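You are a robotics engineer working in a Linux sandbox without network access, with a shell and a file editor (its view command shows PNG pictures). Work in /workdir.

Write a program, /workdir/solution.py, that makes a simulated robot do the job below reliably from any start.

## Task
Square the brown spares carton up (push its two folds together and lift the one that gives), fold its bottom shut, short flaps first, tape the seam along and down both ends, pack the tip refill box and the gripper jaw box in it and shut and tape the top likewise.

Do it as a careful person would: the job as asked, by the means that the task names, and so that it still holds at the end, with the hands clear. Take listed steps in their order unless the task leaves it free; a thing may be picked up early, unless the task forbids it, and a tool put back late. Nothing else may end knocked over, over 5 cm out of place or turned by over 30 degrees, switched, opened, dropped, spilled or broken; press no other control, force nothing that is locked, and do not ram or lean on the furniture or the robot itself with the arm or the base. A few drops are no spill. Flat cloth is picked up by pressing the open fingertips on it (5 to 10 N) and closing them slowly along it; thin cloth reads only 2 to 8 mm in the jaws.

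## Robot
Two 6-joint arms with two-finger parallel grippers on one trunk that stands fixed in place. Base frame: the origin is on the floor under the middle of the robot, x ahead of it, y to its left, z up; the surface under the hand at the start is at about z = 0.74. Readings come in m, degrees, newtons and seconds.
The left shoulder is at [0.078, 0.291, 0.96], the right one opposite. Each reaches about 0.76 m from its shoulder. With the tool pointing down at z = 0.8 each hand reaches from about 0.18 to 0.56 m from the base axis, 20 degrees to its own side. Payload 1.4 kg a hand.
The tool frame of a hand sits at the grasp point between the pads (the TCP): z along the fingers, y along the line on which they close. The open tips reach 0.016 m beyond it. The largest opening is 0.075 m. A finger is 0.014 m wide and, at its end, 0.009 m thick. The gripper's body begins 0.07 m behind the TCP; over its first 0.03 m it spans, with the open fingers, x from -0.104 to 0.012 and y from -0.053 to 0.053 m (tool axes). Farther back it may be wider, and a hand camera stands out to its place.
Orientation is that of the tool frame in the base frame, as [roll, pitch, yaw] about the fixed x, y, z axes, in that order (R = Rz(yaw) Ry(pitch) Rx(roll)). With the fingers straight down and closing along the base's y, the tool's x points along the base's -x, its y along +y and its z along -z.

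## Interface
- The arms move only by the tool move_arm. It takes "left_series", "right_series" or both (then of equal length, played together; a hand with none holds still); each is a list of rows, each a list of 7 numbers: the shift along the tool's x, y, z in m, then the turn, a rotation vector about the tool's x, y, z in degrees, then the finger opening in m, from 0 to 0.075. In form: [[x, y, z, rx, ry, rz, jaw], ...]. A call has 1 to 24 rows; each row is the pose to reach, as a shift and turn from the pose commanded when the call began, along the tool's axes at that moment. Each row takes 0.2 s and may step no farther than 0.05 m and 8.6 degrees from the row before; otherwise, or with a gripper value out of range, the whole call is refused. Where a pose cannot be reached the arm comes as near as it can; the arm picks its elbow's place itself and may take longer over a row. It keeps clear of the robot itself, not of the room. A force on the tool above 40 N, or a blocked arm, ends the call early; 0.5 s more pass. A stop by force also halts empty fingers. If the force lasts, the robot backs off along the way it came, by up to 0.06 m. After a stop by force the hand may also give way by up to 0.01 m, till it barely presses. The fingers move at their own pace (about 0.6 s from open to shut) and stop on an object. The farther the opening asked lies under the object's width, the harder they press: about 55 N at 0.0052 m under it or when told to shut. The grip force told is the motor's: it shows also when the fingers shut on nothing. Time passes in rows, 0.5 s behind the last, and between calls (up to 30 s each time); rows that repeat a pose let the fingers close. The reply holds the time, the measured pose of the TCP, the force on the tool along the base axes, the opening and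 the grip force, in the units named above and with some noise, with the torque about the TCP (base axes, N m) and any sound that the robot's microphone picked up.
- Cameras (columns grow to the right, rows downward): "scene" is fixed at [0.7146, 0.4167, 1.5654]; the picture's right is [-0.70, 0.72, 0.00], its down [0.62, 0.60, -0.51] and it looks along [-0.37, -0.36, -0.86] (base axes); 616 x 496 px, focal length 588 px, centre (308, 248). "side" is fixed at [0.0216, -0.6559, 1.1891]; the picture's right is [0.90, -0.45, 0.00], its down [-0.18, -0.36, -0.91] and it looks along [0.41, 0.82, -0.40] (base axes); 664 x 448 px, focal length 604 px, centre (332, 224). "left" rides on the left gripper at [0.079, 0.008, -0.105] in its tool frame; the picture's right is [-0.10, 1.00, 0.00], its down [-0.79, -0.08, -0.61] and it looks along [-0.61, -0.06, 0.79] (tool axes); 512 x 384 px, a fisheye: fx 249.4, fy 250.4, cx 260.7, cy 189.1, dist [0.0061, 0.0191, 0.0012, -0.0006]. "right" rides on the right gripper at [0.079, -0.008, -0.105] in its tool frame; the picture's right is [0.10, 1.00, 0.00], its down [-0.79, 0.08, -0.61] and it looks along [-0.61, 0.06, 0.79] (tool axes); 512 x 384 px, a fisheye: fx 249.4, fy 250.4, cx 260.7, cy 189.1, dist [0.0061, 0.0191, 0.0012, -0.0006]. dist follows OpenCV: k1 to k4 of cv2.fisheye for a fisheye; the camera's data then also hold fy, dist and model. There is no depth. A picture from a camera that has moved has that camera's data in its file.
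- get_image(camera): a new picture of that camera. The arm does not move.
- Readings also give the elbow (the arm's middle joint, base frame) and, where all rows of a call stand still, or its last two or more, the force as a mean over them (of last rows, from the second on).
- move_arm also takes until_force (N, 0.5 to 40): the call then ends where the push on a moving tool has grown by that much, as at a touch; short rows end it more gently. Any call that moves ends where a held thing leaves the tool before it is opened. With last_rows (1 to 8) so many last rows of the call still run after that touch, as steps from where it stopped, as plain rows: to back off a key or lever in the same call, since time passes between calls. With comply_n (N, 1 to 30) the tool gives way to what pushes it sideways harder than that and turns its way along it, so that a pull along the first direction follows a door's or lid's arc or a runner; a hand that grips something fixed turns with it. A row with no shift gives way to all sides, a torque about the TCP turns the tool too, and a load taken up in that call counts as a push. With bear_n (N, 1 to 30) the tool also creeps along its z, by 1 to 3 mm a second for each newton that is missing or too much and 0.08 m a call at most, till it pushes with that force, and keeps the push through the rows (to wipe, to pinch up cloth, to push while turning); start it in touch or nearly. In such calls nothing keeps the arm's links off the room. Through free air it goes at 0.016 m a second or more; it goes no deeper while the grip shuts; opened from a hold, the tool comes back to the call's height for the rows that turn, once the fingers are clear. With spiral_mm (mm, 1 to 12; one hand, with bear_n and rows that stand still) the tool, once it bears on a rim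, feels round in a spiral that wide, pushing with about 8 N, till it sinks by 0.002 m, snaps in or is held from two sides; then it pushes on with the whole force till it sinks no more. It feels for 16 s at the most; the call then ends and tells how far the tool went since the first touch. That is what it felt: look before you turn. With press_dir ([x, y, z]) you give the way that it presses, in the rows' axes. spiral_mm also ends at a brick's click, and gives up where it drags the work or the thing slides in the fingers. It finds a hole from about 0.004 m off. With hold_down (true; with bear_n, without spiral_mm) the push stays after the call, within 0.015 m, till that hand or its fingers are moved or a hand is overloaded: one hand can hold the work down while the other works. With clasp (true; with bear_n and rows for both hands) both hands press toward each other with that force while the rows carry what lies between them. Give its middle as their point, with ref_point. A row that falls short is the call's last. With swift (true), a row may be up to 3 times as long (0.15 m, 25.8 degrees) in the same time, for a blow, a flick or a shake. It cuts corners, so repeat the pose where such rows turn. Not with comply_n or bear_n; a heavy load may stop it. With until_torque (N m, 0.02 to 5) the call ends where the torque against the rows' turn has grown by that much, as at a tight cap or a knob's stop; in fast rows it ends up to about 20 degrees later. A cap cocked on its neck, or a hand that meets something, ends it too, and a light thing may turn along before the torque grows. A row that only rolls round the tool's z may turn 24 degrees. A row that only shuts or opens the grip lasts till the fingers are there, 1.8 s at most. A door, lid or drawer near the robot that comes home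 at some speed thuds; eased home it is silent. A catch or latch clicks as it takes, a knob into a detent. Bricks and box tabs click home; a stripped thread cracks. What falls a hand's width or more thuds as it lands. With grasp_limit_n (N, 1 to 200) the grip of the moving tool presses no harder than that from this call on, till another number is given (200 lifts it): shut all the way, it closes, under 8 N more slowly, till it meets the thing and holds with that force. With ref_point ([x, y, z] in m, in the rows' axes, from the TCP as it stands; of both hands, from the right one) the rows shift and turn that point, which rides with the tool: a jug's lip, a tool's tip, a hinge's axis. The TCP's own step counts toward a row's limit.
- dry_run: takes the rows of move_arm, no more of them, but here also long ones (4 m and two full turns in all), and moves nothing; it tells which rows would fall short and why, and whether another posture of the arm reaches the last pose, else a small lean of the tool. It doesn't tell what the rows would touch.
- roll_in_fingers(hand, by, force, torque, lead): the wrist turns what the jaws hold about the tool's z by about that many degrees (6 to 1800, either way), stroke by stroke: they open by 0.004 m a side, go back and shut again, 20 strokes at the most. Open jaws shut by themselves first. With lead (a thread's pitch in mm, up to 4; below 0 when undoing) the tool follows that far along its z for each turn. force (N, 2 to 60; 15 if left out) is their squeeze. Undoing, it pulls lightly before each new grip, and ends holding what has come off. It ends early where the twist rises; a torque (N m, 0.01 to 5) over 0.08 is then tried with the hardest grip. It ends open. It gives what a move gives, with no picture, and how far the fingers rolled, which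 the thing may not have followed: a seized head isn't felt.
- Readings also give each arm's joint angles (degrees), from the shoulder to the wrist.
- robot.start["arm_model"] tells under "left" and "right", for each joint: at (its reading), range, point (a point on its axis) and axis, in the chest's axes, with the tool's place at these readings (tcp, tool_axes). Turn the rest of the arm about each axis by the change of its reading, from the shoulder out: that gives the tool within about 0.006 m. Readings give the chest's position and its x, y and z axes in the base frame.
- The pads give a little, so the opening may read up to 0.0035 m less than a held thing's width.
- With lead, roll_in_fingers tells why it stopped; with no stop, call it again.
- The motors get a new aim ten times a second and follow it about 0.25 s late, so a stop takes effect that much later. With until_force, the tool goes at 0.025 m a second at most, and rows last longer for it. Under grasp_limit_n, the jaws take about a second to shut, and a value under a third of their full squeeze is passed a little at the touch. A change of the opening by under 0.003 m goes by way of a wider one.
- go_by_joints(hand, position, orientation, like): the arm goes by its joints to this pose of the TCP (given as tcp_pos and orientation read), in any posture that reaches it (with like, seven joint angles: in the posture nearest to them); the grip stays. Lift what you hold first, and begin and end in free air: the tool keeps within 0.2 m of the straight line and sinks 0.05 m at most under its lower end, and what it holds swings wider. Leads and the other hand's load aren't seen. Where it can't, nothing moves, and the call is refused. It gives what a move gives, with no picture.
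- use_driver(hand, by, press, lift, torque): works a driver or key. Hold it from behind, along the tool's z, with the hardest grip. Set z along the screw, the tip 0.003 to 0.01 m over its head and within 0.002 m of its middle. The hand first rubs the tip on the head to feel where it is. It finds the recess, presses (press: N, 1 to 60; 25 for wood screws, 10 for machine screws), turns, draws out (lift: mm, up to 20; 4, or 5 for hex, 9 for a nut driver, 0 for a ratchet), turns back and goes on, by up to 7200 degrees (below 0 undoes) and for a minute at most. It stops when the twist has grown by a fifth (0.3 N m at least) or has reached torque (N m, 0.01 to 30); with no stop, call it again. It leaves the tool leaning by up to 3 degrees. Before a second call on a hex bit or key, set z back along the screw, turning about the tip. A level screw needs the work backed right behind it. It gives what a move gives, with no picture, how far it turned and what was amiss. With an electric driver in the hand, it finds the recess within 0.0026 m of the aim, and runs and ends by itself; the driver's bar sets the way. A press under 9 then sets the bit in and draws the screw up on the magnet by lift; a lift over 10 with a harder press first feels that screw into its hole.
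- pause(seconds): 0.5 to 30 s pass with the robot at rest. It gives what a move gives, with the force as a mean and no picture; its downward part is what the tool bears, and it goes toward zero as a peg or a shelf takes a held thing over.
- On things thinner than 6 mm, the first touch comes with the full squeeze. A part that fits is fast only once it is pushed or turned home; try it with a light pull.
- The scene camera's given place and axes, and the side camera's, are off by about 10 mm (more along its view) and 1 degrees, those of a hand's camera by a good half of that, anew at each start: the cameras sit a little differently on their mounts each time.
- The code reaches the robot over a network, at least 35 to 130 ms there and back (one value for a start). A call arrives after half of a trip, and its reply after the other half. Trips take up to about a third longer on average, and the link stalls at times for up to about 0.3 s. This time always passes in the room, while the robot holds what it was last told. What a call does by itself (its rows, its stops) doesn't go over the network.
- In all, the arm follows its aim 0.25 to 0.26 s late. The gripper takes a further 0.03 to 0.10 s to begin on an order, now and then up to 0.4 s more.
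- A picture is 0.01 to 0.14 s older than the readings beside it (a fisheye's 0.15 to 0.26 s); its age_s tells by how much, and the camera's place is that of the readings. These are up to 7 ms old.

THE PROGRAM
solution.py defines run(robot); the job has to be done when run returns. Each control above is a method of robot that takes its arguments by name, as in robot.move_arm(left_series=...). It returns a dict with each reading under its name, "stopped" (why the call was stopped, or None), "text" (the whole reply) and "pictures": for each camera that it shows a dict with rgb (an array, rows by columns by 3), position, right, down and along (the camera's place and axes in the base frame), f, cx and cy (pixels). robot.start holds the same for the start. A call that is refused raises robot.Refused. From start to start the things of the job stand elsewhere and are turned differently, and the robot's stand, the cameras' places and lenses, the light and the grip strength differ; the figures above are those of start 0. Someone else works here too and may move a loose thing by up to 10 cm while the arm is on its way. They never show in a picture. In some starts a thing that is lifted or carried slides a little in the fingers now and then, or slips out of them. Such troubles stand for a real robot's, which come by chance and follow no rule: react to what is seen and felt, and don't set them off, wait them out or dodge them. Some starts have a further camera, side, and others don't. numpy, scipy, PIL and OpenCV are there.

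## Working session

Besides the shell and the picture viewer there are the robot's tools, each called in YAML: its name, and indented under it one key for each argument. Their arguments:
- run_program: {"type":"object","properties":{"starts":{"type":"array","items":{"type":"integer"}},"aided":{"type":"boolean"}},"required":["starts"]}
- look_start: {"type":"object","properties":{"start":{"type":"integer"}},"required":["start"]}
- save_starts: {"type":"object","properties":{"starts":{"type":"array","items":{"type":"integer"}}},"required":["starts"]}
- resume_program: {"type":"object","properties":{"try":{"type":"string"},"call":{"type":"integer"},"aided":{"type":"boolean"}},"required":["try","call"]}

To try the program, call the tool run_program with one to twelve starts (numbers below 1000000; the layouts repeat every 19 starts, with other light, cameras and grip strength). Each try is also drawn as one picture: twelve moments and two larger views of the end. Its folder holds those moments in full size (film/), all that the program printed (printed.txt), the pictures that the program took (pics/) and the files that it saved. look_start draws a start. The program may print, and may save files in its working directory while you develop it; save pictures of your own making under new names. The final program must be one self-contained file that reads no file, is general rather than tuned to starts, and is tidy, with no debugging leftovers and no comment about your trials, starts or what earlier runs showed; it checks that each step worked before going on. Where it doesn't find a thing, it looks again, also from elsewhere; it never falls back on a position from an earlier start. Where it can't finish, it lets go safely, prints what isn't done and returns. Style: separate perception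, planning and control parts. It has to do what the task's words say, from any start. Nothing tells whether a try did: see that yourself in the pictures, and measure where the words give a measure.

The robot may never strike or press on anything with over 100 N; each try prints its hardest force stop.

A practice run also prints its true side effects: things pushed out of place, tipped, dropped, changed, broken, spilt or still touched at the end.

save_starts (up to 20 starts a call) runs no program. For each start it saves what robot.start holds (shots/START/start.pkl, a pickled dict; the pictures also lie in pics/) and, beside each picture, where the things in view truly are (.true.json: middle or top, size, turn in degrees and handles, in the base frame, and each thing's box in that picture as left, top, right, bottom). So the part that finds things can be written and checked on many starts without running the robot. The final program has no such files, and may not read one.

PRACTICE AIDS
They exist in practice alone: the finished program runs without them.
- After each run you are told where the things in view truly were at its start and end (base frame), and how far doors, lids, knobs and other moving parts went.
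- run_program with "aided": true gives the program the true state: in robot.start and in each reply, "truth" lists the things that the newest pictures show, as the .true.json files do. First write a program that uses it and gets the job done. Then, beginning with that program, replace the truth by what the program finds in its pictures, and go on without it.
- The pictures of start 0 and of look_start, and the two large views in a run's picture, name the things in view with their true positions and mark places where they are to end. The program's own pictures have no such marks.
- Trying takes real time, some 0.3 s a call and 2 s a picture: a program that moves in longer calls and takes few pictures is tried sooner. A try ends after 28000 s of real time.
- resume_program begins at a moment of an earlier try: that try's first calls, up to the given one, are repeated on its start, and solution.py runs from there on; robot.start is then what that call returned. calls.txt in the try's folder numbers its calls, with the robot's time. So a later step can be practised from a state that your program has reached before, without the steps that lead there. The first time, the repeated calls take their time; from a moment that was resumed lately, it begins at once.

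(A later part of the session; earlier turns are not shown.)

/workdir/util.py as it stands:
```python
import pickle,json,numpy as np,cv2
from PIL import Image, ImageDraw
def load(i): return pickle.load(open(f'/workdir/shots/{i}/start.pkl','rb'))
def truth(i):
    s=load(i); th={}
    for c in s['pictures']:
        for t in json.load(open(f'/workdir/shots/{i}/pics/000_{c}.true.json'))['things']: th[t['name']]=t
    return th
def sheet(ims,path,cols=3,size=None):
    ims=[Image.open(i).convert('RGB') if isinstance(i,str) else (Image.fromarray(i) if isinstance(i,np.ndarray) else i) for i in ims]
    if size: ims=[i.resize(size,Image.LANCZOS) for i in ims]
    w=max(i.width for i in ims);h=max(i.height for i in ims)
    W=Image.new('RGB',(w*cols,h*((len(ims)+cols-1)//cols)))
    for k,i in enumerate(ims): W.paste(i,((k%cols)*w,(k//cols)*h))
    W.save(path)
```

View /workdir/tmp/a.png

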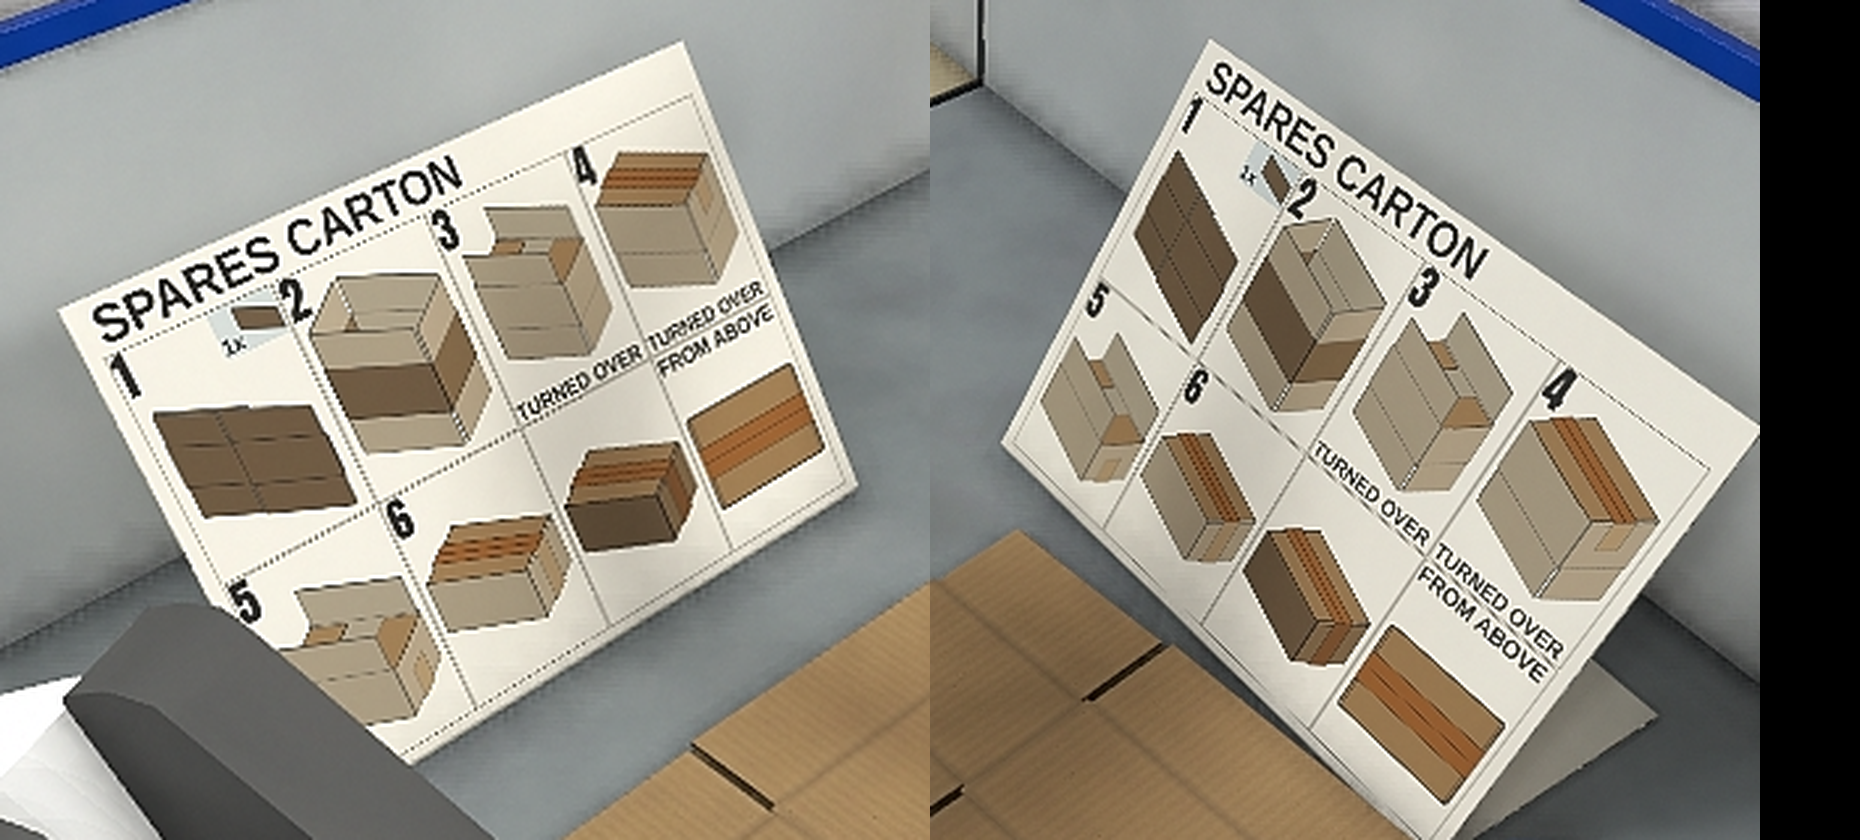

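View /workdir/tmp/b.png

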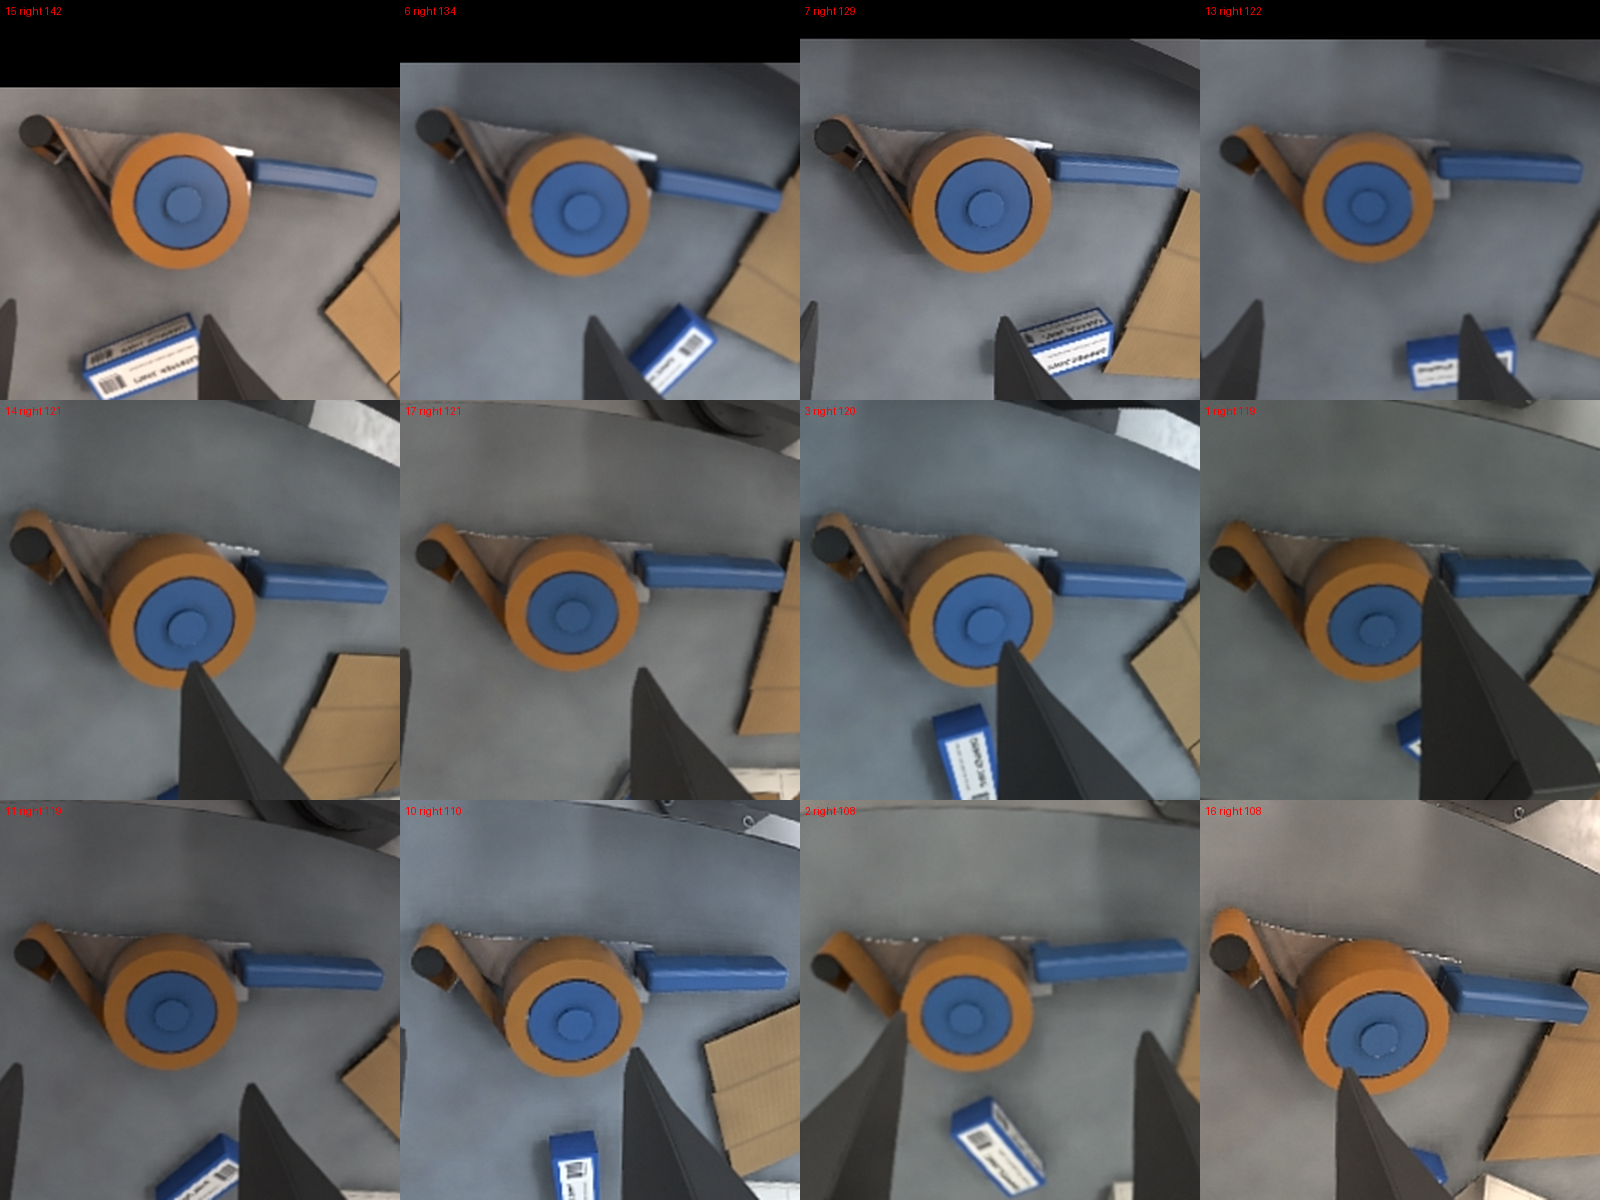

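```bash
cd /workdir; mkdir -p src; cat > src/kin.py <<'E'
import numpy as np
from scipy.spatial.transform import Rotation as Rot

def unit(v):
    v=np.asarray(v,float); return v/np.linalg.norm(v)
def rot(axis,deg):
    return Rot.from_rotvec(unit(axis)*np.radians(deg)).as_matrix()
def pose(R=np.eye(3),p=(0,0,0)):
    T=np.eye(4); T[:3,:3]=R; T[:3,3]=p; return T
def inv(T):
    return pose(T[:3,:3].T,-T[:3,:3].T@T[:3,3])
def rotvec(R): return Rot.from_matrix(R).as_rotvec()
def rpy(R): return Rot.from_matrix(R).as_euler('xyz',degrees=True)
def from_rpy(a): return Rot.from_euler('xyz',a,degrees=True).as_matrix()
def axes(z,x):
    z=unit(z); x=np.asarray(x,float); x=unit(x-z*(x@z)); return np.column_stack([x,np.cross(z,x),z])
J=[0,1,3,4,5,6]
class Kin:
    def __init__(s,model,chest):
        s.at=np.array(model['at'])[J]; s.range=np.array(model['range'])[J]
        s.point=np.array(model['point'])[J]+chest; s.axis=np.array([unit(a) for a in np.array(model['axis'])[J]])
        A=np.array(model['tool_axes']); s.tool=pose(axes(A[2],A[0]),np.array(model['tcp'])+chest)
        s.K=[np.array([[0,-a[2],a[1]],[a[2],0,-a[0]],[-a[1],a[0],0]]) for a in s.axis]
    def chain(s,q):
        R=np.eye(3);p=np.zeros(3);P=[];A=[]
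        for i in range(6):
            P.append(R@s.point[i]+p);A.append(R@s.axis[i])
            t=np.radians(q[i]-s.at[i]);K=s.K[i];r=np.eye(3)+np.sin(t)*K+(1-np.cos(t))*K@K
            p=p+R@(s.point[i]-r@s.point[i]);R=R@r
        return pose(R,p)@s.tool,np.array(P),np.array(A)
    def fk(s,q): return s.chain(q)[0]
    def jac(s,q):
        T,P,A=s.chain(q); return T,np.vstack([np.cross(A,T[:3,3]-P).T,A.T])
    def ik(s,T,q0,n=60):
        q=np.array(q0,float)
        for _ in range(n):
            F,Jm=s.jac(q); e=np.r_[T[:3,3]-F[:3,3],0.2*rotvec(T[:3,:3]@F[:3,:3].T)]
            if np.linalg.norm(e)<1e-4: break
            Jm[3:]*=0.2
            d=np.degrees(np.linalg.solve(Jm.T@Jm+1e-4*np.eye(6),Jm.T@e)); d*=min(1,20/max(abs(d).max(),1e-9))
            q=np.clip(q+d,s.range[:,0],s.range[:,1])
        return q,np.linalg.norm(e)
    def margin(s,q): return min((q-s.range[:,0]).min(),(s.range[:,1]-q).min())
E
cat > src/dev.py <<'E'
import pickle,time,cv2
from PIL import Image
class Dev:
    def __init__(s,robot,cmd=None):
        s.r=robot; s.last=robot.start; s.n=0; s.log=[]
        s.cmd={h:s.meas(h) for h in('left','right')}; s.jaw={h:min(0.075,s.last[h+'_grip_width']) for h in s.cmd}
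    def meas(s,h): return pose(from_rpy(s.last[h+'_orientation']),s.last[h+'_tcp_pos'])
    def q(s,h): return np.array(s.last[h+'_joint angles'])[J]
    def move(s,left=None,right=None,jl=None,jr=None,step=0.03,astep=6,hold=0,minrows=1,**kw):
        tg={'left':left,'right':right}; jw={'left':jl,'right':jr}
        hands=[h for h in tg if tg[h] is not None or jw[h] is not None]
        for h in hands:
            if tg[h] is None: tg[h]=s.cmd[h]
            if not isinstance(tg[h],list): tg[h]=[tg[h]]
            if jw[h] is not None: s.jaw[h]=jw[h]
        m=max(len(tg[h]) for h in hands)
        for h in hands: tg[h]=[s.cmd[h]]+tg[h]+[tg[h][-1]]*(m-len(tg[h]))
        rows={h:[] for h in hands}
        for i in range(m):
            n=minrows
            for h in hands:
                D=inv(tg[h][i])@tg[h][i+1]
                n=max(n,int(np.ceil(np.linalg.norm(D[:3,3])/step-1e-6)),int(np.ceil(np.degrees(np.linalg.norm(rotvec(D[:3,:3])))/astep-1e-6)))
            for h in hands:
                A=tg[h][i];D=inv(A)@tg[h][i+1];w=rotvec(D[:3,:3])
                rows[h]+=[A@pose(Rot.from_rotvec(w*k/n).as_matrix(),D[:3,3]*k/n) for k in range(1,n+1)]
        for h in hands: rows[h]+=[rows[h][-1]]*hold
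        N=len(rows[hands[0]])
        for a in range(0,N,24):
            args={}
            for h in hands:
                I=inv(s.cmd[h]); args[h+'_series']=[[*map(float,(I@T)[:3,3]),*map(float,np.degrees(rotvec((I@T)[:3,:3]))),float(s.jaw[h])] for T in rows[h][a:a+24]]
            s.last=s.r.move_arm(**args,**kw)
            for h in hands: s.cmd[h]=rows[h][a:a+24][-1]
            s.log.append(dict(cmd=dict(s.cmd),**{k:v for k,v in s.last.items() if k!='pictures'}))
            if s.last['stopped']:
                print('STOPPED',s.last['stopped'])
                for h in hands: s.cmd[h]=s.meas(h)
                break
        return s.last
    def show(s,tag='',hands=('left','right')):
        for h in hands:
            M=s.meas(h);C=s.cmd[h]
            print(tag,h[0],'t%.0f'%s.last['t'],np.round(M[:3,3],3),'err',np.round(1000*(M-C)[:3,3]).astype(int),np.round(np.degrees(rotvec(M[:3,:3]@C[:3,:3].T)),1),'F',s.last[h+'_ft_force'],'w',s.last[h+'_grip_width'],'q',np.round(s.q(h)).astype(int))
    def pic(s,cam,name=None):
        r=s.r.get_image(camera=cam); p=r['pictures'][cam]
        name=name or f'{s.n:02d}_{cam}'; s.n+=1
        Image.fromarray(p['rgb']).save(name+'.png')
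        pickle.dump(dict(pic=p,last={k:v for k,v in s.last.items() if k!='pictures'},reply={k:v for k,v in r.items() if k!='pictures'}),open(name+'.pkl','wb'))
        return r
def down(x,y,z,yaw=0,pitch=0,roll=0):
    return pose(rot([0,0,1],yaw)@rot([0,1,0],-pitch)@rot([1,0,0],roll)@np.diag([-1.,1,-1]),[x,y,z])
E
cat > mk.sh <<'E'
#!/bin/bash
cd /workdir; cat src/kin.py src/dev.py "$@" > solution.py
E
chmod +x mk.sh
cat > exp1.py <<'E'
def run(robot):
    import os
    print(os.getcwd(),[m for m in dir(robot) if not m.startswith('_')])
    d=Dev(robot); t=time.time()
    r=d.move(right=down(0.33,-0.33,0.92),left=down(0.35,0.2,1.0),hold=2); print(time.time()-t); print(r['text']); print(r.keys(), r['pictures'].keys())
    d.show()
    t=time.time(); r=d.pic('right'); print(time.time()-t, r.keys(), r['text'])
    for T in [down(0.40,-0.45,0.86),down(0.40,-0.47,0.81,pitch=20),down(0.33,-0.44,0.83,yaw=-40),down(0.40,-0.30,0.86)]:
        d.move(right=T,hold=2); d.show(hands=['right']); d.pic('right')
    d.move(left=down(0.48,0.12,0.97,pitch=35),hold=2); d.show(); d.pic('left')
    d.move(right=down(0.30,-0.25,0.95,yaw=60),jr=0.0,hold=2); d.show(); d.pic('side'); d.pic('right')
    d.move(right=down(0.30,-0.25,0.95,yaw=-30),jr=0.0,hold=2); d.show(); d.pic('side')
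    print(robot.dry_run(right_series=[[0,0,0.1,0,60,0,0.05],[0,0.3,0.1,90,0,0,0.05]]))
    pickle.dump(d.log,open('log.pkl','wb'))
E
./mk.sh exp1.py; python3 -c "
import sys; sys.path.insert(0,'src')
from kin import *; from util import *
np.set_printoptions(precision=4,suppress=True)
s=load(0)
for h in('left','right'):
    k=Kin(s['arm_model'][h],np.array(s['chest position']))
    T,P,A=k.chain([0,0,90,90,90,0]); print(T);print(np.c_[P,A])
    for i in (3,7):
        s2=load(i); print(k.fk(np.array(s2[h+'_joint angles'])[J])[:3,3]-s2[h+'_tcp_pos'])
"
```

```text
[[-1.      0.0001 -0.0001  0.2811]
 [ 0.0001  1.     -0.      0.3001]
 [ 0.0001 -0.     -1.      1.0438]
 [ 0.      0.      0.      1.    ]]
[[ 0.0601  0.3     0.9192  0.      0.     -1.    ]
 [ 0.0801  0.3     0.9601  0.      1.      0.    ]
 [ 0.0801  0.2999  1.2241  0.      1.      0.    ]
 [ 0.3251  0.3     1.2841  0.      1.     -0.    ]
 [ 0.3646  0.3     1.2101  1.     -0.     -0.    ]
 [ 0.3251  0.3     1.1748  0.0001  0.      1.    ]]
[-0.      0.0001 -0.0004]
[0.0002 0.0003 0.0002]
[[-1.     -0.0001 -0.0001  0.2811]
 [-0.0001  1.     -0.     -0.3   ]
 [ 0.0001 -0.     -1.      1.0438]
 [ 0.      0.      0.      1.    ]]
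[[ 0.0601 -0.3     0.9192  0.      0.      1.    ]
 [ 0.0801 -0.3     0.9601 -0.0001  1.      0.    ]
 [ 0.0801 -0.3     1.2241 -0.0001  1.      0.    ]
 [ 0.3251 -0.2999  1.2841 -0.0001  1.      0.    ]
 [ 0.3646 -0.2999  1.2101 -1.     -0.0001  0.0001]
 [ 0.3252 -0.3     1.1748 -0.0001 -0.     -1.    ]]
[-0.0001  0.0001  0.    ]
[ 0.      0.0005 -0.0002]
```

run_program:
  starts: [0]
  aided: true

```text
start 0: the program ran to its end; ended at 23 s after 18 calls; force stops 0; side effects: none; picture: runs/002_start0/film.png
truly, at the start (base frame, m): brown spares carton middle [0.37, 0.056, 0.742], turned -118.0 degrees; tip refill box middle [0.371, 0.332, 0.761], turned 128.0 degrees; brown spares carton inside top [0.331, 0.076, 0.814], turned -118.0 degrees; gripper jaw box middle [0.51, -0.242, 0.758], turned 130.0 degrees; brown spares carton back wall middle [0.305, -0.068, 0.75], turned to 178.0 degrees (shut 90.0, open 0.0); brown spares carton right wall middle [0.289, -0.099, 0.744], turned to 2.0 degrees (shut 90.0, open 0.0); brown spares carton back top flap middle [0.382, -0.108, 0.75], turned to 0.0 degrees (shut 90.0, open 0.0); brown spares carton right top flap middle [0.362, -0.137, 0.744], turned to -0.0 degrees (shut 90.0, open 0.0); brown spares carton back bottom flap middle [0.229, -0.028, 0.75], turned to 0.0 degrees (shut 90.0, open 0.0); brown spares carton left bottom flap middle [0.314, 0.125, 0.748], turned to 0.0 degrees (shut 90.0, open 0.0); brown spares carton front top flap middle [0.447, 0.016, 0.742], turned to 0.0 degrees (shut 90.0, open 0.0); brown spares carton front bottom flap middle [0.294, 0.096, 0.742], turned to 0.0 degrees (shut 90.0, open 0.0); brown spares carton left wall middle [0.387, 0.087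, 0.748], turned to 2.0 degrees (shut 90.0, open 0.0); brown spares carton left top flap middle [0.46, 0.049, 0.748], turned to 0.0 degrees (shut 90.0, open 0.0); blue tape gun middle [0.33, -0.329, 0.769], turned -82.0 degrees; leaflet middle [0.697, 0.065, 0.873], turned -77.0 degrees
truly, at the end (base frame, m): brown spares carton middle [0.37, 0.056, 0.742], turned -118.0 degrees; tip refill box middle [0.371, 0.332, 0.761], turned 128.0 degrees; brown spares carton inside top [0.331, 0.076, 0.814], turned -118.0 degrees; gripper jaw box middle [0.51, -0.242, 0.758], turned 130.0 degrees; blue tape gun middle [0.33, -0.329, 0.769], turned -82.0 degrees; brown spares carton right top flap middle [0.362, -0.137, 0.744], turned to -0.0 degrees (shut 90.0, open 0.0); brown spares carton left top flap middle [0.46, 0.049, 0.748], turned to 0.0 degrees (shut 90.0, open 0.0); brown spares carton left wall middle [0.387, 0.087, 0.748], turned to 2.0 degrees (shut 90.0, open 0.0); brown spares carton right wall middle [0.289, -0.099, 0.744], turned to 2.0 degrees (shut 90.0, open 0.0); brown spares carton back top flap middle [0.382, -0.108, 0.75], turned to 0.0 degrees (shut 90.0, open 0.0); brown spares carton front top flap middle [0.447, 0.016, 0.742], turned to 0.0 degrees (shut 90.0, open 0.0); brown spares carton back wall middle [0.305, -0.068, 0.75], turned to 178.0 degrees (shut 90.0, open 0.0); leaflet middle [0.697, 0.065, 0.873], turned -77.0 degrees; brown spares carton left bottom flap middle [0.314, 0.125, 0.748], turned to 0.0 degrees (shut 90.0, open 0.0); brown spares carton right bottom flap middle [0.216, -0.061, 0.744], turned to -0.0 degrees (shut 90.0, open 0.0); brown spares carton front bottom flap middle [0.294, 0.096, 0.742], turned to 0.0 degrees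 (shut 90.0, open 0.0)
truly, parts that move: brown spares carton back wall turns from 90 (shut) to 0 (open) degrees: 178 at the start, 178 to 178 on the way, 178 at the end; brown spares carton right wall turns from 90 (shut) to 0 (open) degrees: 2 at the start, 2 to 2 on the way, 2 at the end; brown spares carton back top flap turns from 90 (shut) to 0 (open) degrees: 0 at the start, 0 to 0 on the way, 0 at the end; brown spares carton right top flap turns from 90 (shut) to 0 (open) degrees: -0 at the start, -0 to -0 on the way, -0 at the end; brown spares carton back bottom flap turns from 90 (shut) to 0 (open) degrees: 0 at the start, 0 to 0 on the way, 0 at the end; brown spares carton left bottom flap turns from 90 (shut) to 0 (open) degrees: 0 at the start, 0 to 0 on the way, 0 at the end; brown spares carton front top flap turns from 90 (shut) to 0 (open) degrees: 0 at the start, 0 to 0 on the way, 0 at the end; brown spares carton front bottom flap turns from 90 (shut) to 0 (open) degrees: 0 at the start, 0 to 0 on the way, 0 at the end
': [0.307, 0.125, 0.058], 'yaw': -82.0, 'tilt': 0, 'foot_top_z': [0.74, 0.798], 'handles': [[0.3, -0.239, 0.769]]}, {'name': 'brown spares carton right top flap', 'centre': [0.362, -0.137, 0.744], 'handles': [[0.386, -0.15, 0.744]], 'moves': 'turns', 'axis': [-0.46, -0.89, 0.03], 'pivot': [0.331, -0.121, 0.744], 'now': -0.0, 'shut_open': [90.0, 0.0]}, {'name': 'brown spares carton left top flap', 'centre': [0.46, 0.049, 0.748], 'handles': [[0.484, 0.036, 0.748]], 'moves': 'turns', 'axis': [0.46, 0.89, -0.03], 'pivot': [0.428, 0.065, 0.748], 'now': 0.0, 'shut_open': [90.0, 0.0]}, {'name': 'brown spares carton left wall', 'centre': [0.387, 0.087, 0.748], 'moves': 'turns', 'axis': [-0.89, 0.46, 0.0], 'pivot': [0.354, 0.025, 0.749],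 'now': 2.0, 'shut_open': [90.0, 0.0]}, {'name': 'brown spares carton right wall', 'centre': [0.289, -0.099, 0.744], 'moves': 'turns', 'axis': [-0.89, 0.46, 0.0], 'pivot': [0.322, -0.037, 0.743], 'now': 2.0, 'shut_open': [90.0, 0.0]}, {'name': 'brown spares carton back top flap', 'centre': [0.382, -0.108, 0.75], 'handles': [[0.406, -0.121, 0.75]], 'moves': 'turns', 'axis': [0.46, 0.89, 0.0], 'pivot': [0.35, -0.092, 0.75], 'now': 0.0, 'shut_open': [90.0, 0.0]}, {'name': 'brown spares carton front top flap', 'centre': [0.447, 0.016, 0.742], 'handles': [[0.471, 0.003, 0.742]], 'moves': 'turns', 'axis': [-0.46, -0.89, 0.0], 'pivot': [0.415, 0.032, 0.742], 'now': 0.0, 'shut_open': [90.0, 0.0]}, {'name': 'brown spares carton back wall', 'centre': [0.305, -0.068, 0.75], 'moves': 'turns', 'axis': [-0.89, 0.46, 0.0], 'pivot': [0.257, -0.161, 0.748], 'now': 178.0, 'shut_open': [90.0, 0.0]}, {'name': 'leaflet', 'centre': [0.697, 0.065, 0.873], 'size': [0.42, 0.193, 0.265], 'yaw': -77.0, 'tilt': 0, 'foot_top_z': [0.74, 1.005]}, {'name': 'brown spares carton left bottom flap', 'centre': [0.314, 0.125, 0.748], 'handles': [[0.279, 0.118, 0.749]], 'moves': 'turns', 'axis': [-0.46, -0.89, 0.03], 'pivot': [0.345, 0.109, 0.748], 'now': 0.0, 'shut_open': [90.0, 0.0]}, {'name': 'brown spares carton right bottom flap', 'centre': [0.216, -0.061, 0.744], 'handles': [[0.202, -0.028, 0.743]], 'moves': 'turns', 'axis': [0.46, 0.89, -0.03], 'pivot': [0.248, -0.077, 0.744], 'now': -0.0, 'shut_open': [90.0, 0.0]}, {'name': 'brown spares carton front bottom flap', 'centre': [0.294, 0.096, 0.742], 'handles': [[0.286, 0.139, 0.742]], 'moves': 'turns', 'axis': [0.46, 0.89, 0.0], 'pivot': [0.326, 0.079, 0.742], 'now': 0.0, 'shut_open': [90.0, 0.0]}], 'pictures': {}}
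```

```bash
cd /workdir; ls runs/002_start0 runs/002_start0/*/; cut -c1-420 runs/002_start0/printed.txt; cat runs/002_start0/calls.txt | cut -c1-150 | head -5; python3 -c "
from util import *
import glob
sheet(sorted(glob.glob('runs/002_start0/0?_*.png')),'tmp/a.png',3,(640,480))"
```

```text
runs/002_start0:
00_right.pkl
00_right.png
01_right.pkl
01_right.png
02_right.pkl
02_right.png
03_right.pkl
03_right.png
04_right.pkl
04_right.png
05_left.pkl
05_left.png
06_side.pkl
06_side.png
07_right.pkl
07_right.png
08_side.pkl
08_side.png
calls.txt
film
film.png
log.pkl
pics
printed.txt
solution.py

runs/002_start0/film/:
00_0s.png
01_0s.png
02_5s.png
03_5s.png
04_5s.png
05_13s.png
06_13s.png
07_18s.png
08_18s.png
09_18s.png
10_23s.png
11_23s.png

runs/002_start0/pics/:
000_left.json
000_left.png
000_right.json
000_right.png
000_scene.json
000_scene.png
000_side.json
000_side.png
002_right.json
002_right.png
005_right.json
005_right.png
007_right.json
007_right.png
009_right.json
009_right.png
012_right.json
012_right.png
014_left.json
014_left.png
017_side.json
017_side.png
018_right.json
018_right.png
020_side.json
020_side.png
/workdir/runs/002_start0 ['Refused', 'start']
2.1865456104278564
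t: 2.8
left_tcp_pos: [0.347, 0.1981, 1.0005]
left_orientation: [-179.3, 0.5, -179.9]
left_ft_force: [-2.1, 0.2, -1.5]
left_mean force: [-2.42, 0.21, -0.73]
left_moment: [-0.04, -0.03, 0.06]
left_grip_width: 0.0751
left_finger_force: 0.1
left_joint angles: [16.9, 16.0, 0.0, 81.5, 81.8, 89.5, 17.0]
left_elbow: [0.1484, 0.271, 1.2145]
right_tcp_pos: [0.331, -0.3285, 0.9219]
right_orientation: [-179.8, -0.1, 179.7]
right_ft_force: [1.9, -0.4, 0.4]
right_mean force: [1.36, -0.21, 0.47]
right_moment: [-0.04, 0.0, -0.05]
right_grip_width: 0.0753
right_finger_force: 0.1
right_joint angles: [-5.1, 11.2, 0.0, 105.6, 63.3, 90.2, -4.8]
right_elbow: [0.1318, -0.3036, 1.2179]
left joints allow a turn about the tool's z of: [140.0, -100.0]
right joints allow a turn about the tool's z of: [130.0, -120.0]
chest position: [0.0001, -0.0, 0.9601]
chest axes: [[1.0, 0.0, 0.0], [0.0, 1.0, 0.0], [0.0, 0.0, 1.0]]
dict_keys(['stopped', 'text', 't', 'left_tcp_pos', 'left_orientation', 'left_ft_force', 'left_mean force', 'left_moment', 'left_grip_width', 'left_finger_force', 'left_joint angles', 'left_elbow', 'right_tcp_pos', 'right_orientation', 'right_ft_force', 'right_mean force', 'right_moment', 'right_grip_width', 'right_finger_force', 'right_joint angles', 'right_elbow', "left joints allow a turn about the tool's z of", "r
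 l t3 [0.347 0.198 1.   ] err [-3 -2  0] [-0.7 -0.5  0.1] F [-2.1, 0.2, -1.5] w 0.0751 q [17 16 82 82 90 17]
 r t3 [ 0.331 -0.328  0.922] err [1 1 2] [-0.2  0.1 -0.3] F [1.9, -0.4, 0.4] w 0.0753 q [ -5  11 106  63  90  -5]
1.9916203022003174 dict_keys(['stopped', 'text', 'taken', 'truth', 'pictures']) taken
 r t5 [ 0.395 -0.447  0.863] err [-5  3  3] [-0.4  0.3 -0.2] F [-1.9, 0.6, -0.1] w 0.0753 q [-21  34  88  59  90 -21]
 r t7 [ 0.398 -0.468  0.804] err [-2  2 -6] [ 0.3  1.7 -0.3] F [3.3, -1.2, 0.5] w 0.0753 q [-27  28 112  24  82 -26]
 r t10 [ 0.326 -0.434  0.82 ] err [ -4   6 -10] [1.1 1.2 1.1] F [0.1, 1.1, -1.1] w 0.0753 q [-28  26 111  45  90  10]
 r t13 [ 0.398 -0.298  0.862] err [-2  2  2] [ 0.6 -0.6 -0.7] F [-2.2, 0.6, -0.4] w 0.0753 q [ 0 28 97 55 89  1]
 l t15 [0.479 0.121 0.98 ] err [-1  1 10] [-0.6 -0.4 -0.3] F [0.7, 0.1, 0.7] w 0.0751 q [ 26  19  86  42 104  22]
 r t15 [ 0.398 -0.298  0.862] err [-2  2  2] [ 0.6 -0.6 -0.6] F [-2.3, -0.2, 0.5] w 0.0753 q [ 0 28 97 55 89  1]
 l t18 [0.479 0.121 0.98 ] err [-1  1 10] [-0.6 -0.4 -0.3] F [0.1, 0.1, 0.6] w 0.0751 q [ 26  20  86  42 104  22]
 r t18 [ 0.306 -0.248  0.948] err [ 6  2 -2] [ 0.8 -0.4 -0.9] F [1.8, 0.6, 1.0] w 0.0 q [ 18   2 109  68  89 -41]
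 l t23 [0.479 0.121 0.98 ] err [-1  1 10] [-0.5 -0.4 -0.3] F [-0.5, 0.0, 1.7] w 0.0751 q [ 26  20  86  42 104  22]
 r t23 [ 0.305 -0.247  0.949] err [ 5  3 -1] [ 0.3 -0.2  0.9] F [1.9, 0.7, 0.1] w 0.0 q [  6   3 108  68  90  35]
{'stopped': None, 'text': 'right hand would fall short: row 1, 2 (row 1: joint 4 at its end (1 is at the shoulder); short by 0.018 m and 12.0 degrees; no clear posture reaches the last pose from here)', 'right hand would fall short': 'row 1, 2 (row 1: joint 4 at its end (1 is at the shoulder); short by 0.018 m and 12.0 degrees; no clear posture reaches the last pose from here)', 'truth': [{'name': 'brown spares carto
1 2.8 s move_arm
2 2.9 s get_image
3 5.2 s move_arm
4 5.2 s get_image
5 7.2 s move_arm
```

View /workdir/tmp/a.png

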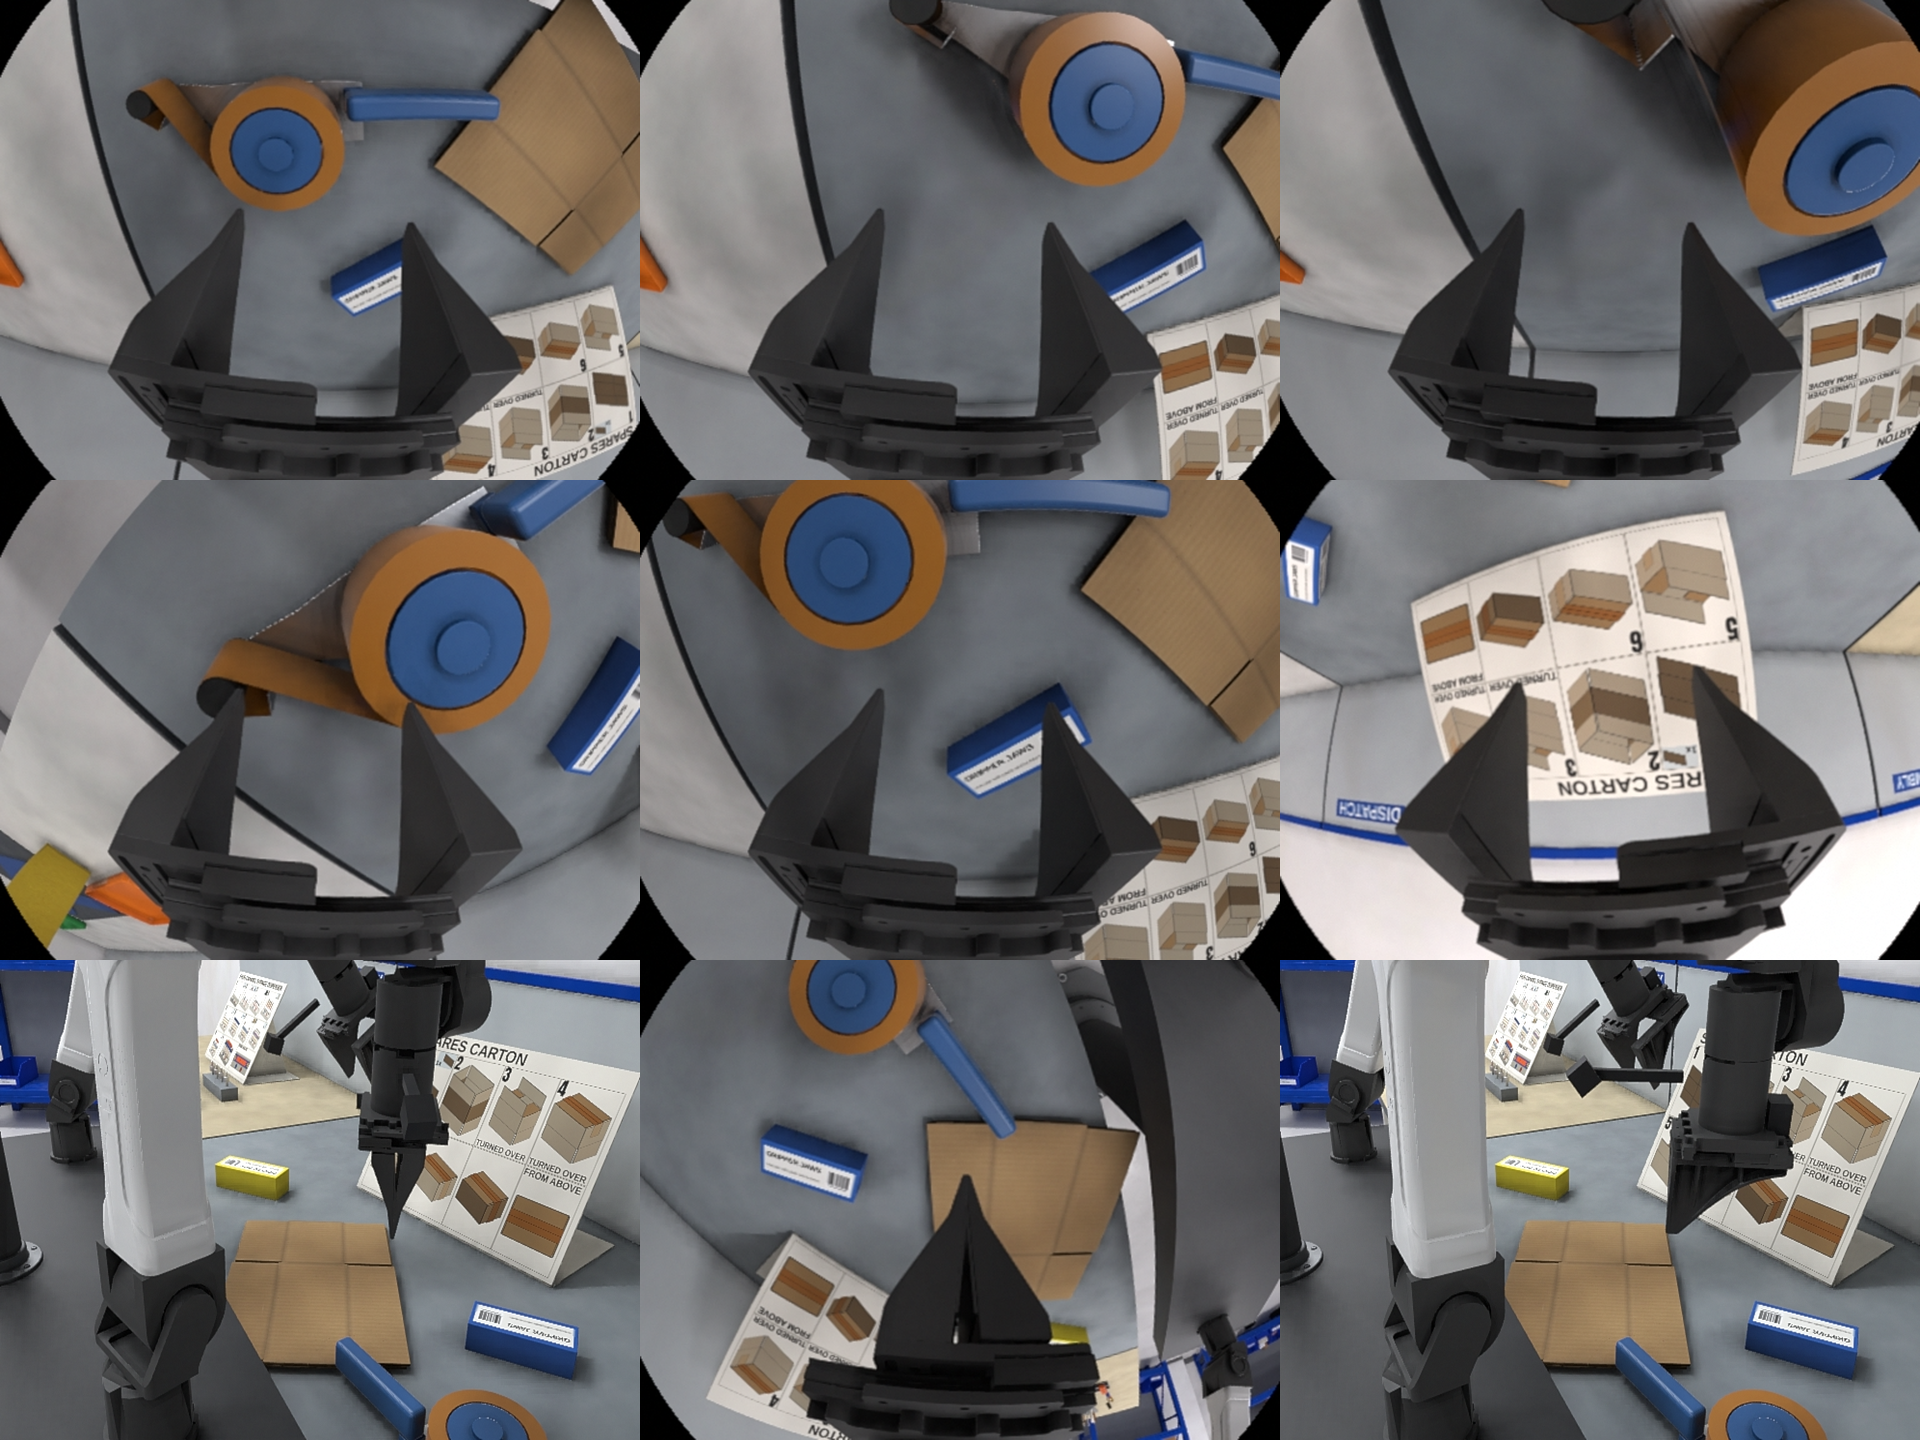

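```bash
cd /workdir; cat >> src/dev.py <<'E'
def tr(r): return {t['name'].replace('brown spares carton','c').strip():t for t in r.get('truth',[])}
def cstate(r,tag=''):
    t=tr(r); s=tag
    if 'c' in t: s+=f" C{t['c']['centre']} y{t['c']['yaw']:.0f} t{t['c']['tilt']}"
    for n in('right wall','left wall'):
        if 'c '+n in t: s+=f" {n[0]}w{t['c '+n]['now']:.0f}"
    for e in('bottom','top'):
        s+=' '+e[0].upper()+':'+','.join(f"{n[0]}{t[k]['now']:.0f}" for n in('left','right','front','back') for k in [f'c {n} {e} flap'] if k in t)
    print(s)
def gstate(r,tag=''):
    g=tr(r).get('blue tape gun'); print(tag,'gun',{k:v for k,v in g.items() if k in('centre','yaw','tilt','handles','size')} if g else None,[ (n,t) for n,t in tr(r).items() if 'tape' in n and n!='blue tape gun'])
def shift(T,d): 
    T=T.copy(); T[:3,3]+=d; return T
def tip(p,z,x,ext=0.016):
    R=axes(z,x); return pose(R,np.asarray(p,float)-ext*R[:,2])
Z=np.array([0,0,1.])
def txt(r): print([l for l in r['text'].split('\n') if not l.startswith(('left','right','chest','t:'))])
E
cat > exp2.py <<'E'
def run(robot):
    d=Dev(robot); t=tr(robot.start); c=np.array(t['c']['centre']); c[2]=0.74; a=np.radians(t['c']['yaw'])
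    u=np.array([np.cos(a),np.sin(a),0]); v=np.cross(Z,u)
    s,k=np.sin(np.radians(38)),np.cos(np.radians(38))
    L=lambda du,z: tip(c+u*du+Z*z,u*s-Z*k,-v)
    R=lambda du,z: tip(c+u*du+Z*z,-u*s-Z*k,-v)
    d.move(left=L(-0.125,0.04),right=R(0.265,0.04),jl=0,jr=0,hold=2); d.show()
    r=d.move(left=L(-0.125,-0.03),until_force=5); txt(r); d.show(hands=['left']); zl=d.meas('left')[2,3]-L(0,0)[2,3]
    r=d.move(right=R(0.265,-0.03),until_force=5); d.show(hands=['right']); zr=d.meas('right')[2,3]-R(0,0)[2,3]
    print(zl,zr)
    d.move(left=L(-0.125,zl+0.002),right=R(0.265,zr+0.002),hold=2); d.show()
    d.pic('scene')
    d.move(left=L(-0.108,zl+0.002),right=R(0.235,zr+0.002),step=0.005,hold=2); d.show(); cstate(d.last)
    d.pic('scene'); d.pic('right')
    for th in(10,25,45,70,90,110,130):
        rr=0.135; T=R(0.105+rr*np.cos(np.radians(th))-0.005,zr+0.002+rr*np.sin(np.radians(th))*(1 if th<20 else 0.8))
        d.move(right=T,step=0.01,hold=1); d.show(hands=['right']); cstate(d.last,str(th))
        if th in(25,90): d.pic('scene')
    d.move(right=R(0.2,0.12),step=0.01,hold=2); cstate(d.last); cstate(robot.pause(seconds=5)); d.pic('scene');d.pic('side')
E
./mk.sh exp2.py
cat > sh.py <<'E'
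import sys,glob
from util import *
d=sorted(glob.glob('runs/*'))[-1] if len(sys.argv)<2 or sys.argv[1]=='-' else glob.glob('runs/'+sys.argv[1]+'*')[0]
f=sorted(glob.glob(d+'/[0-9][0-9]_*.png'))
if len(sys.argv)>2: f=[f[int(i)] for i in sys.argv[2].split(',')]
print(d,len(f))
ims=[]
for p in f:
    im=Image.open(p).convert('RGB'); im=im.resize((512,int(512*im.height/im.width)),Image.LANCZOS); ImageDraw.Draw(im).text((5,5),p.split('/')[-1],fill='red'); ims.append(im)
sheet(ims,'tmp/a.png',2 if len(f) in(2,4) else min(3,len(f)) if len(f)<10 else 4)
E
```

```text
(no output)
```

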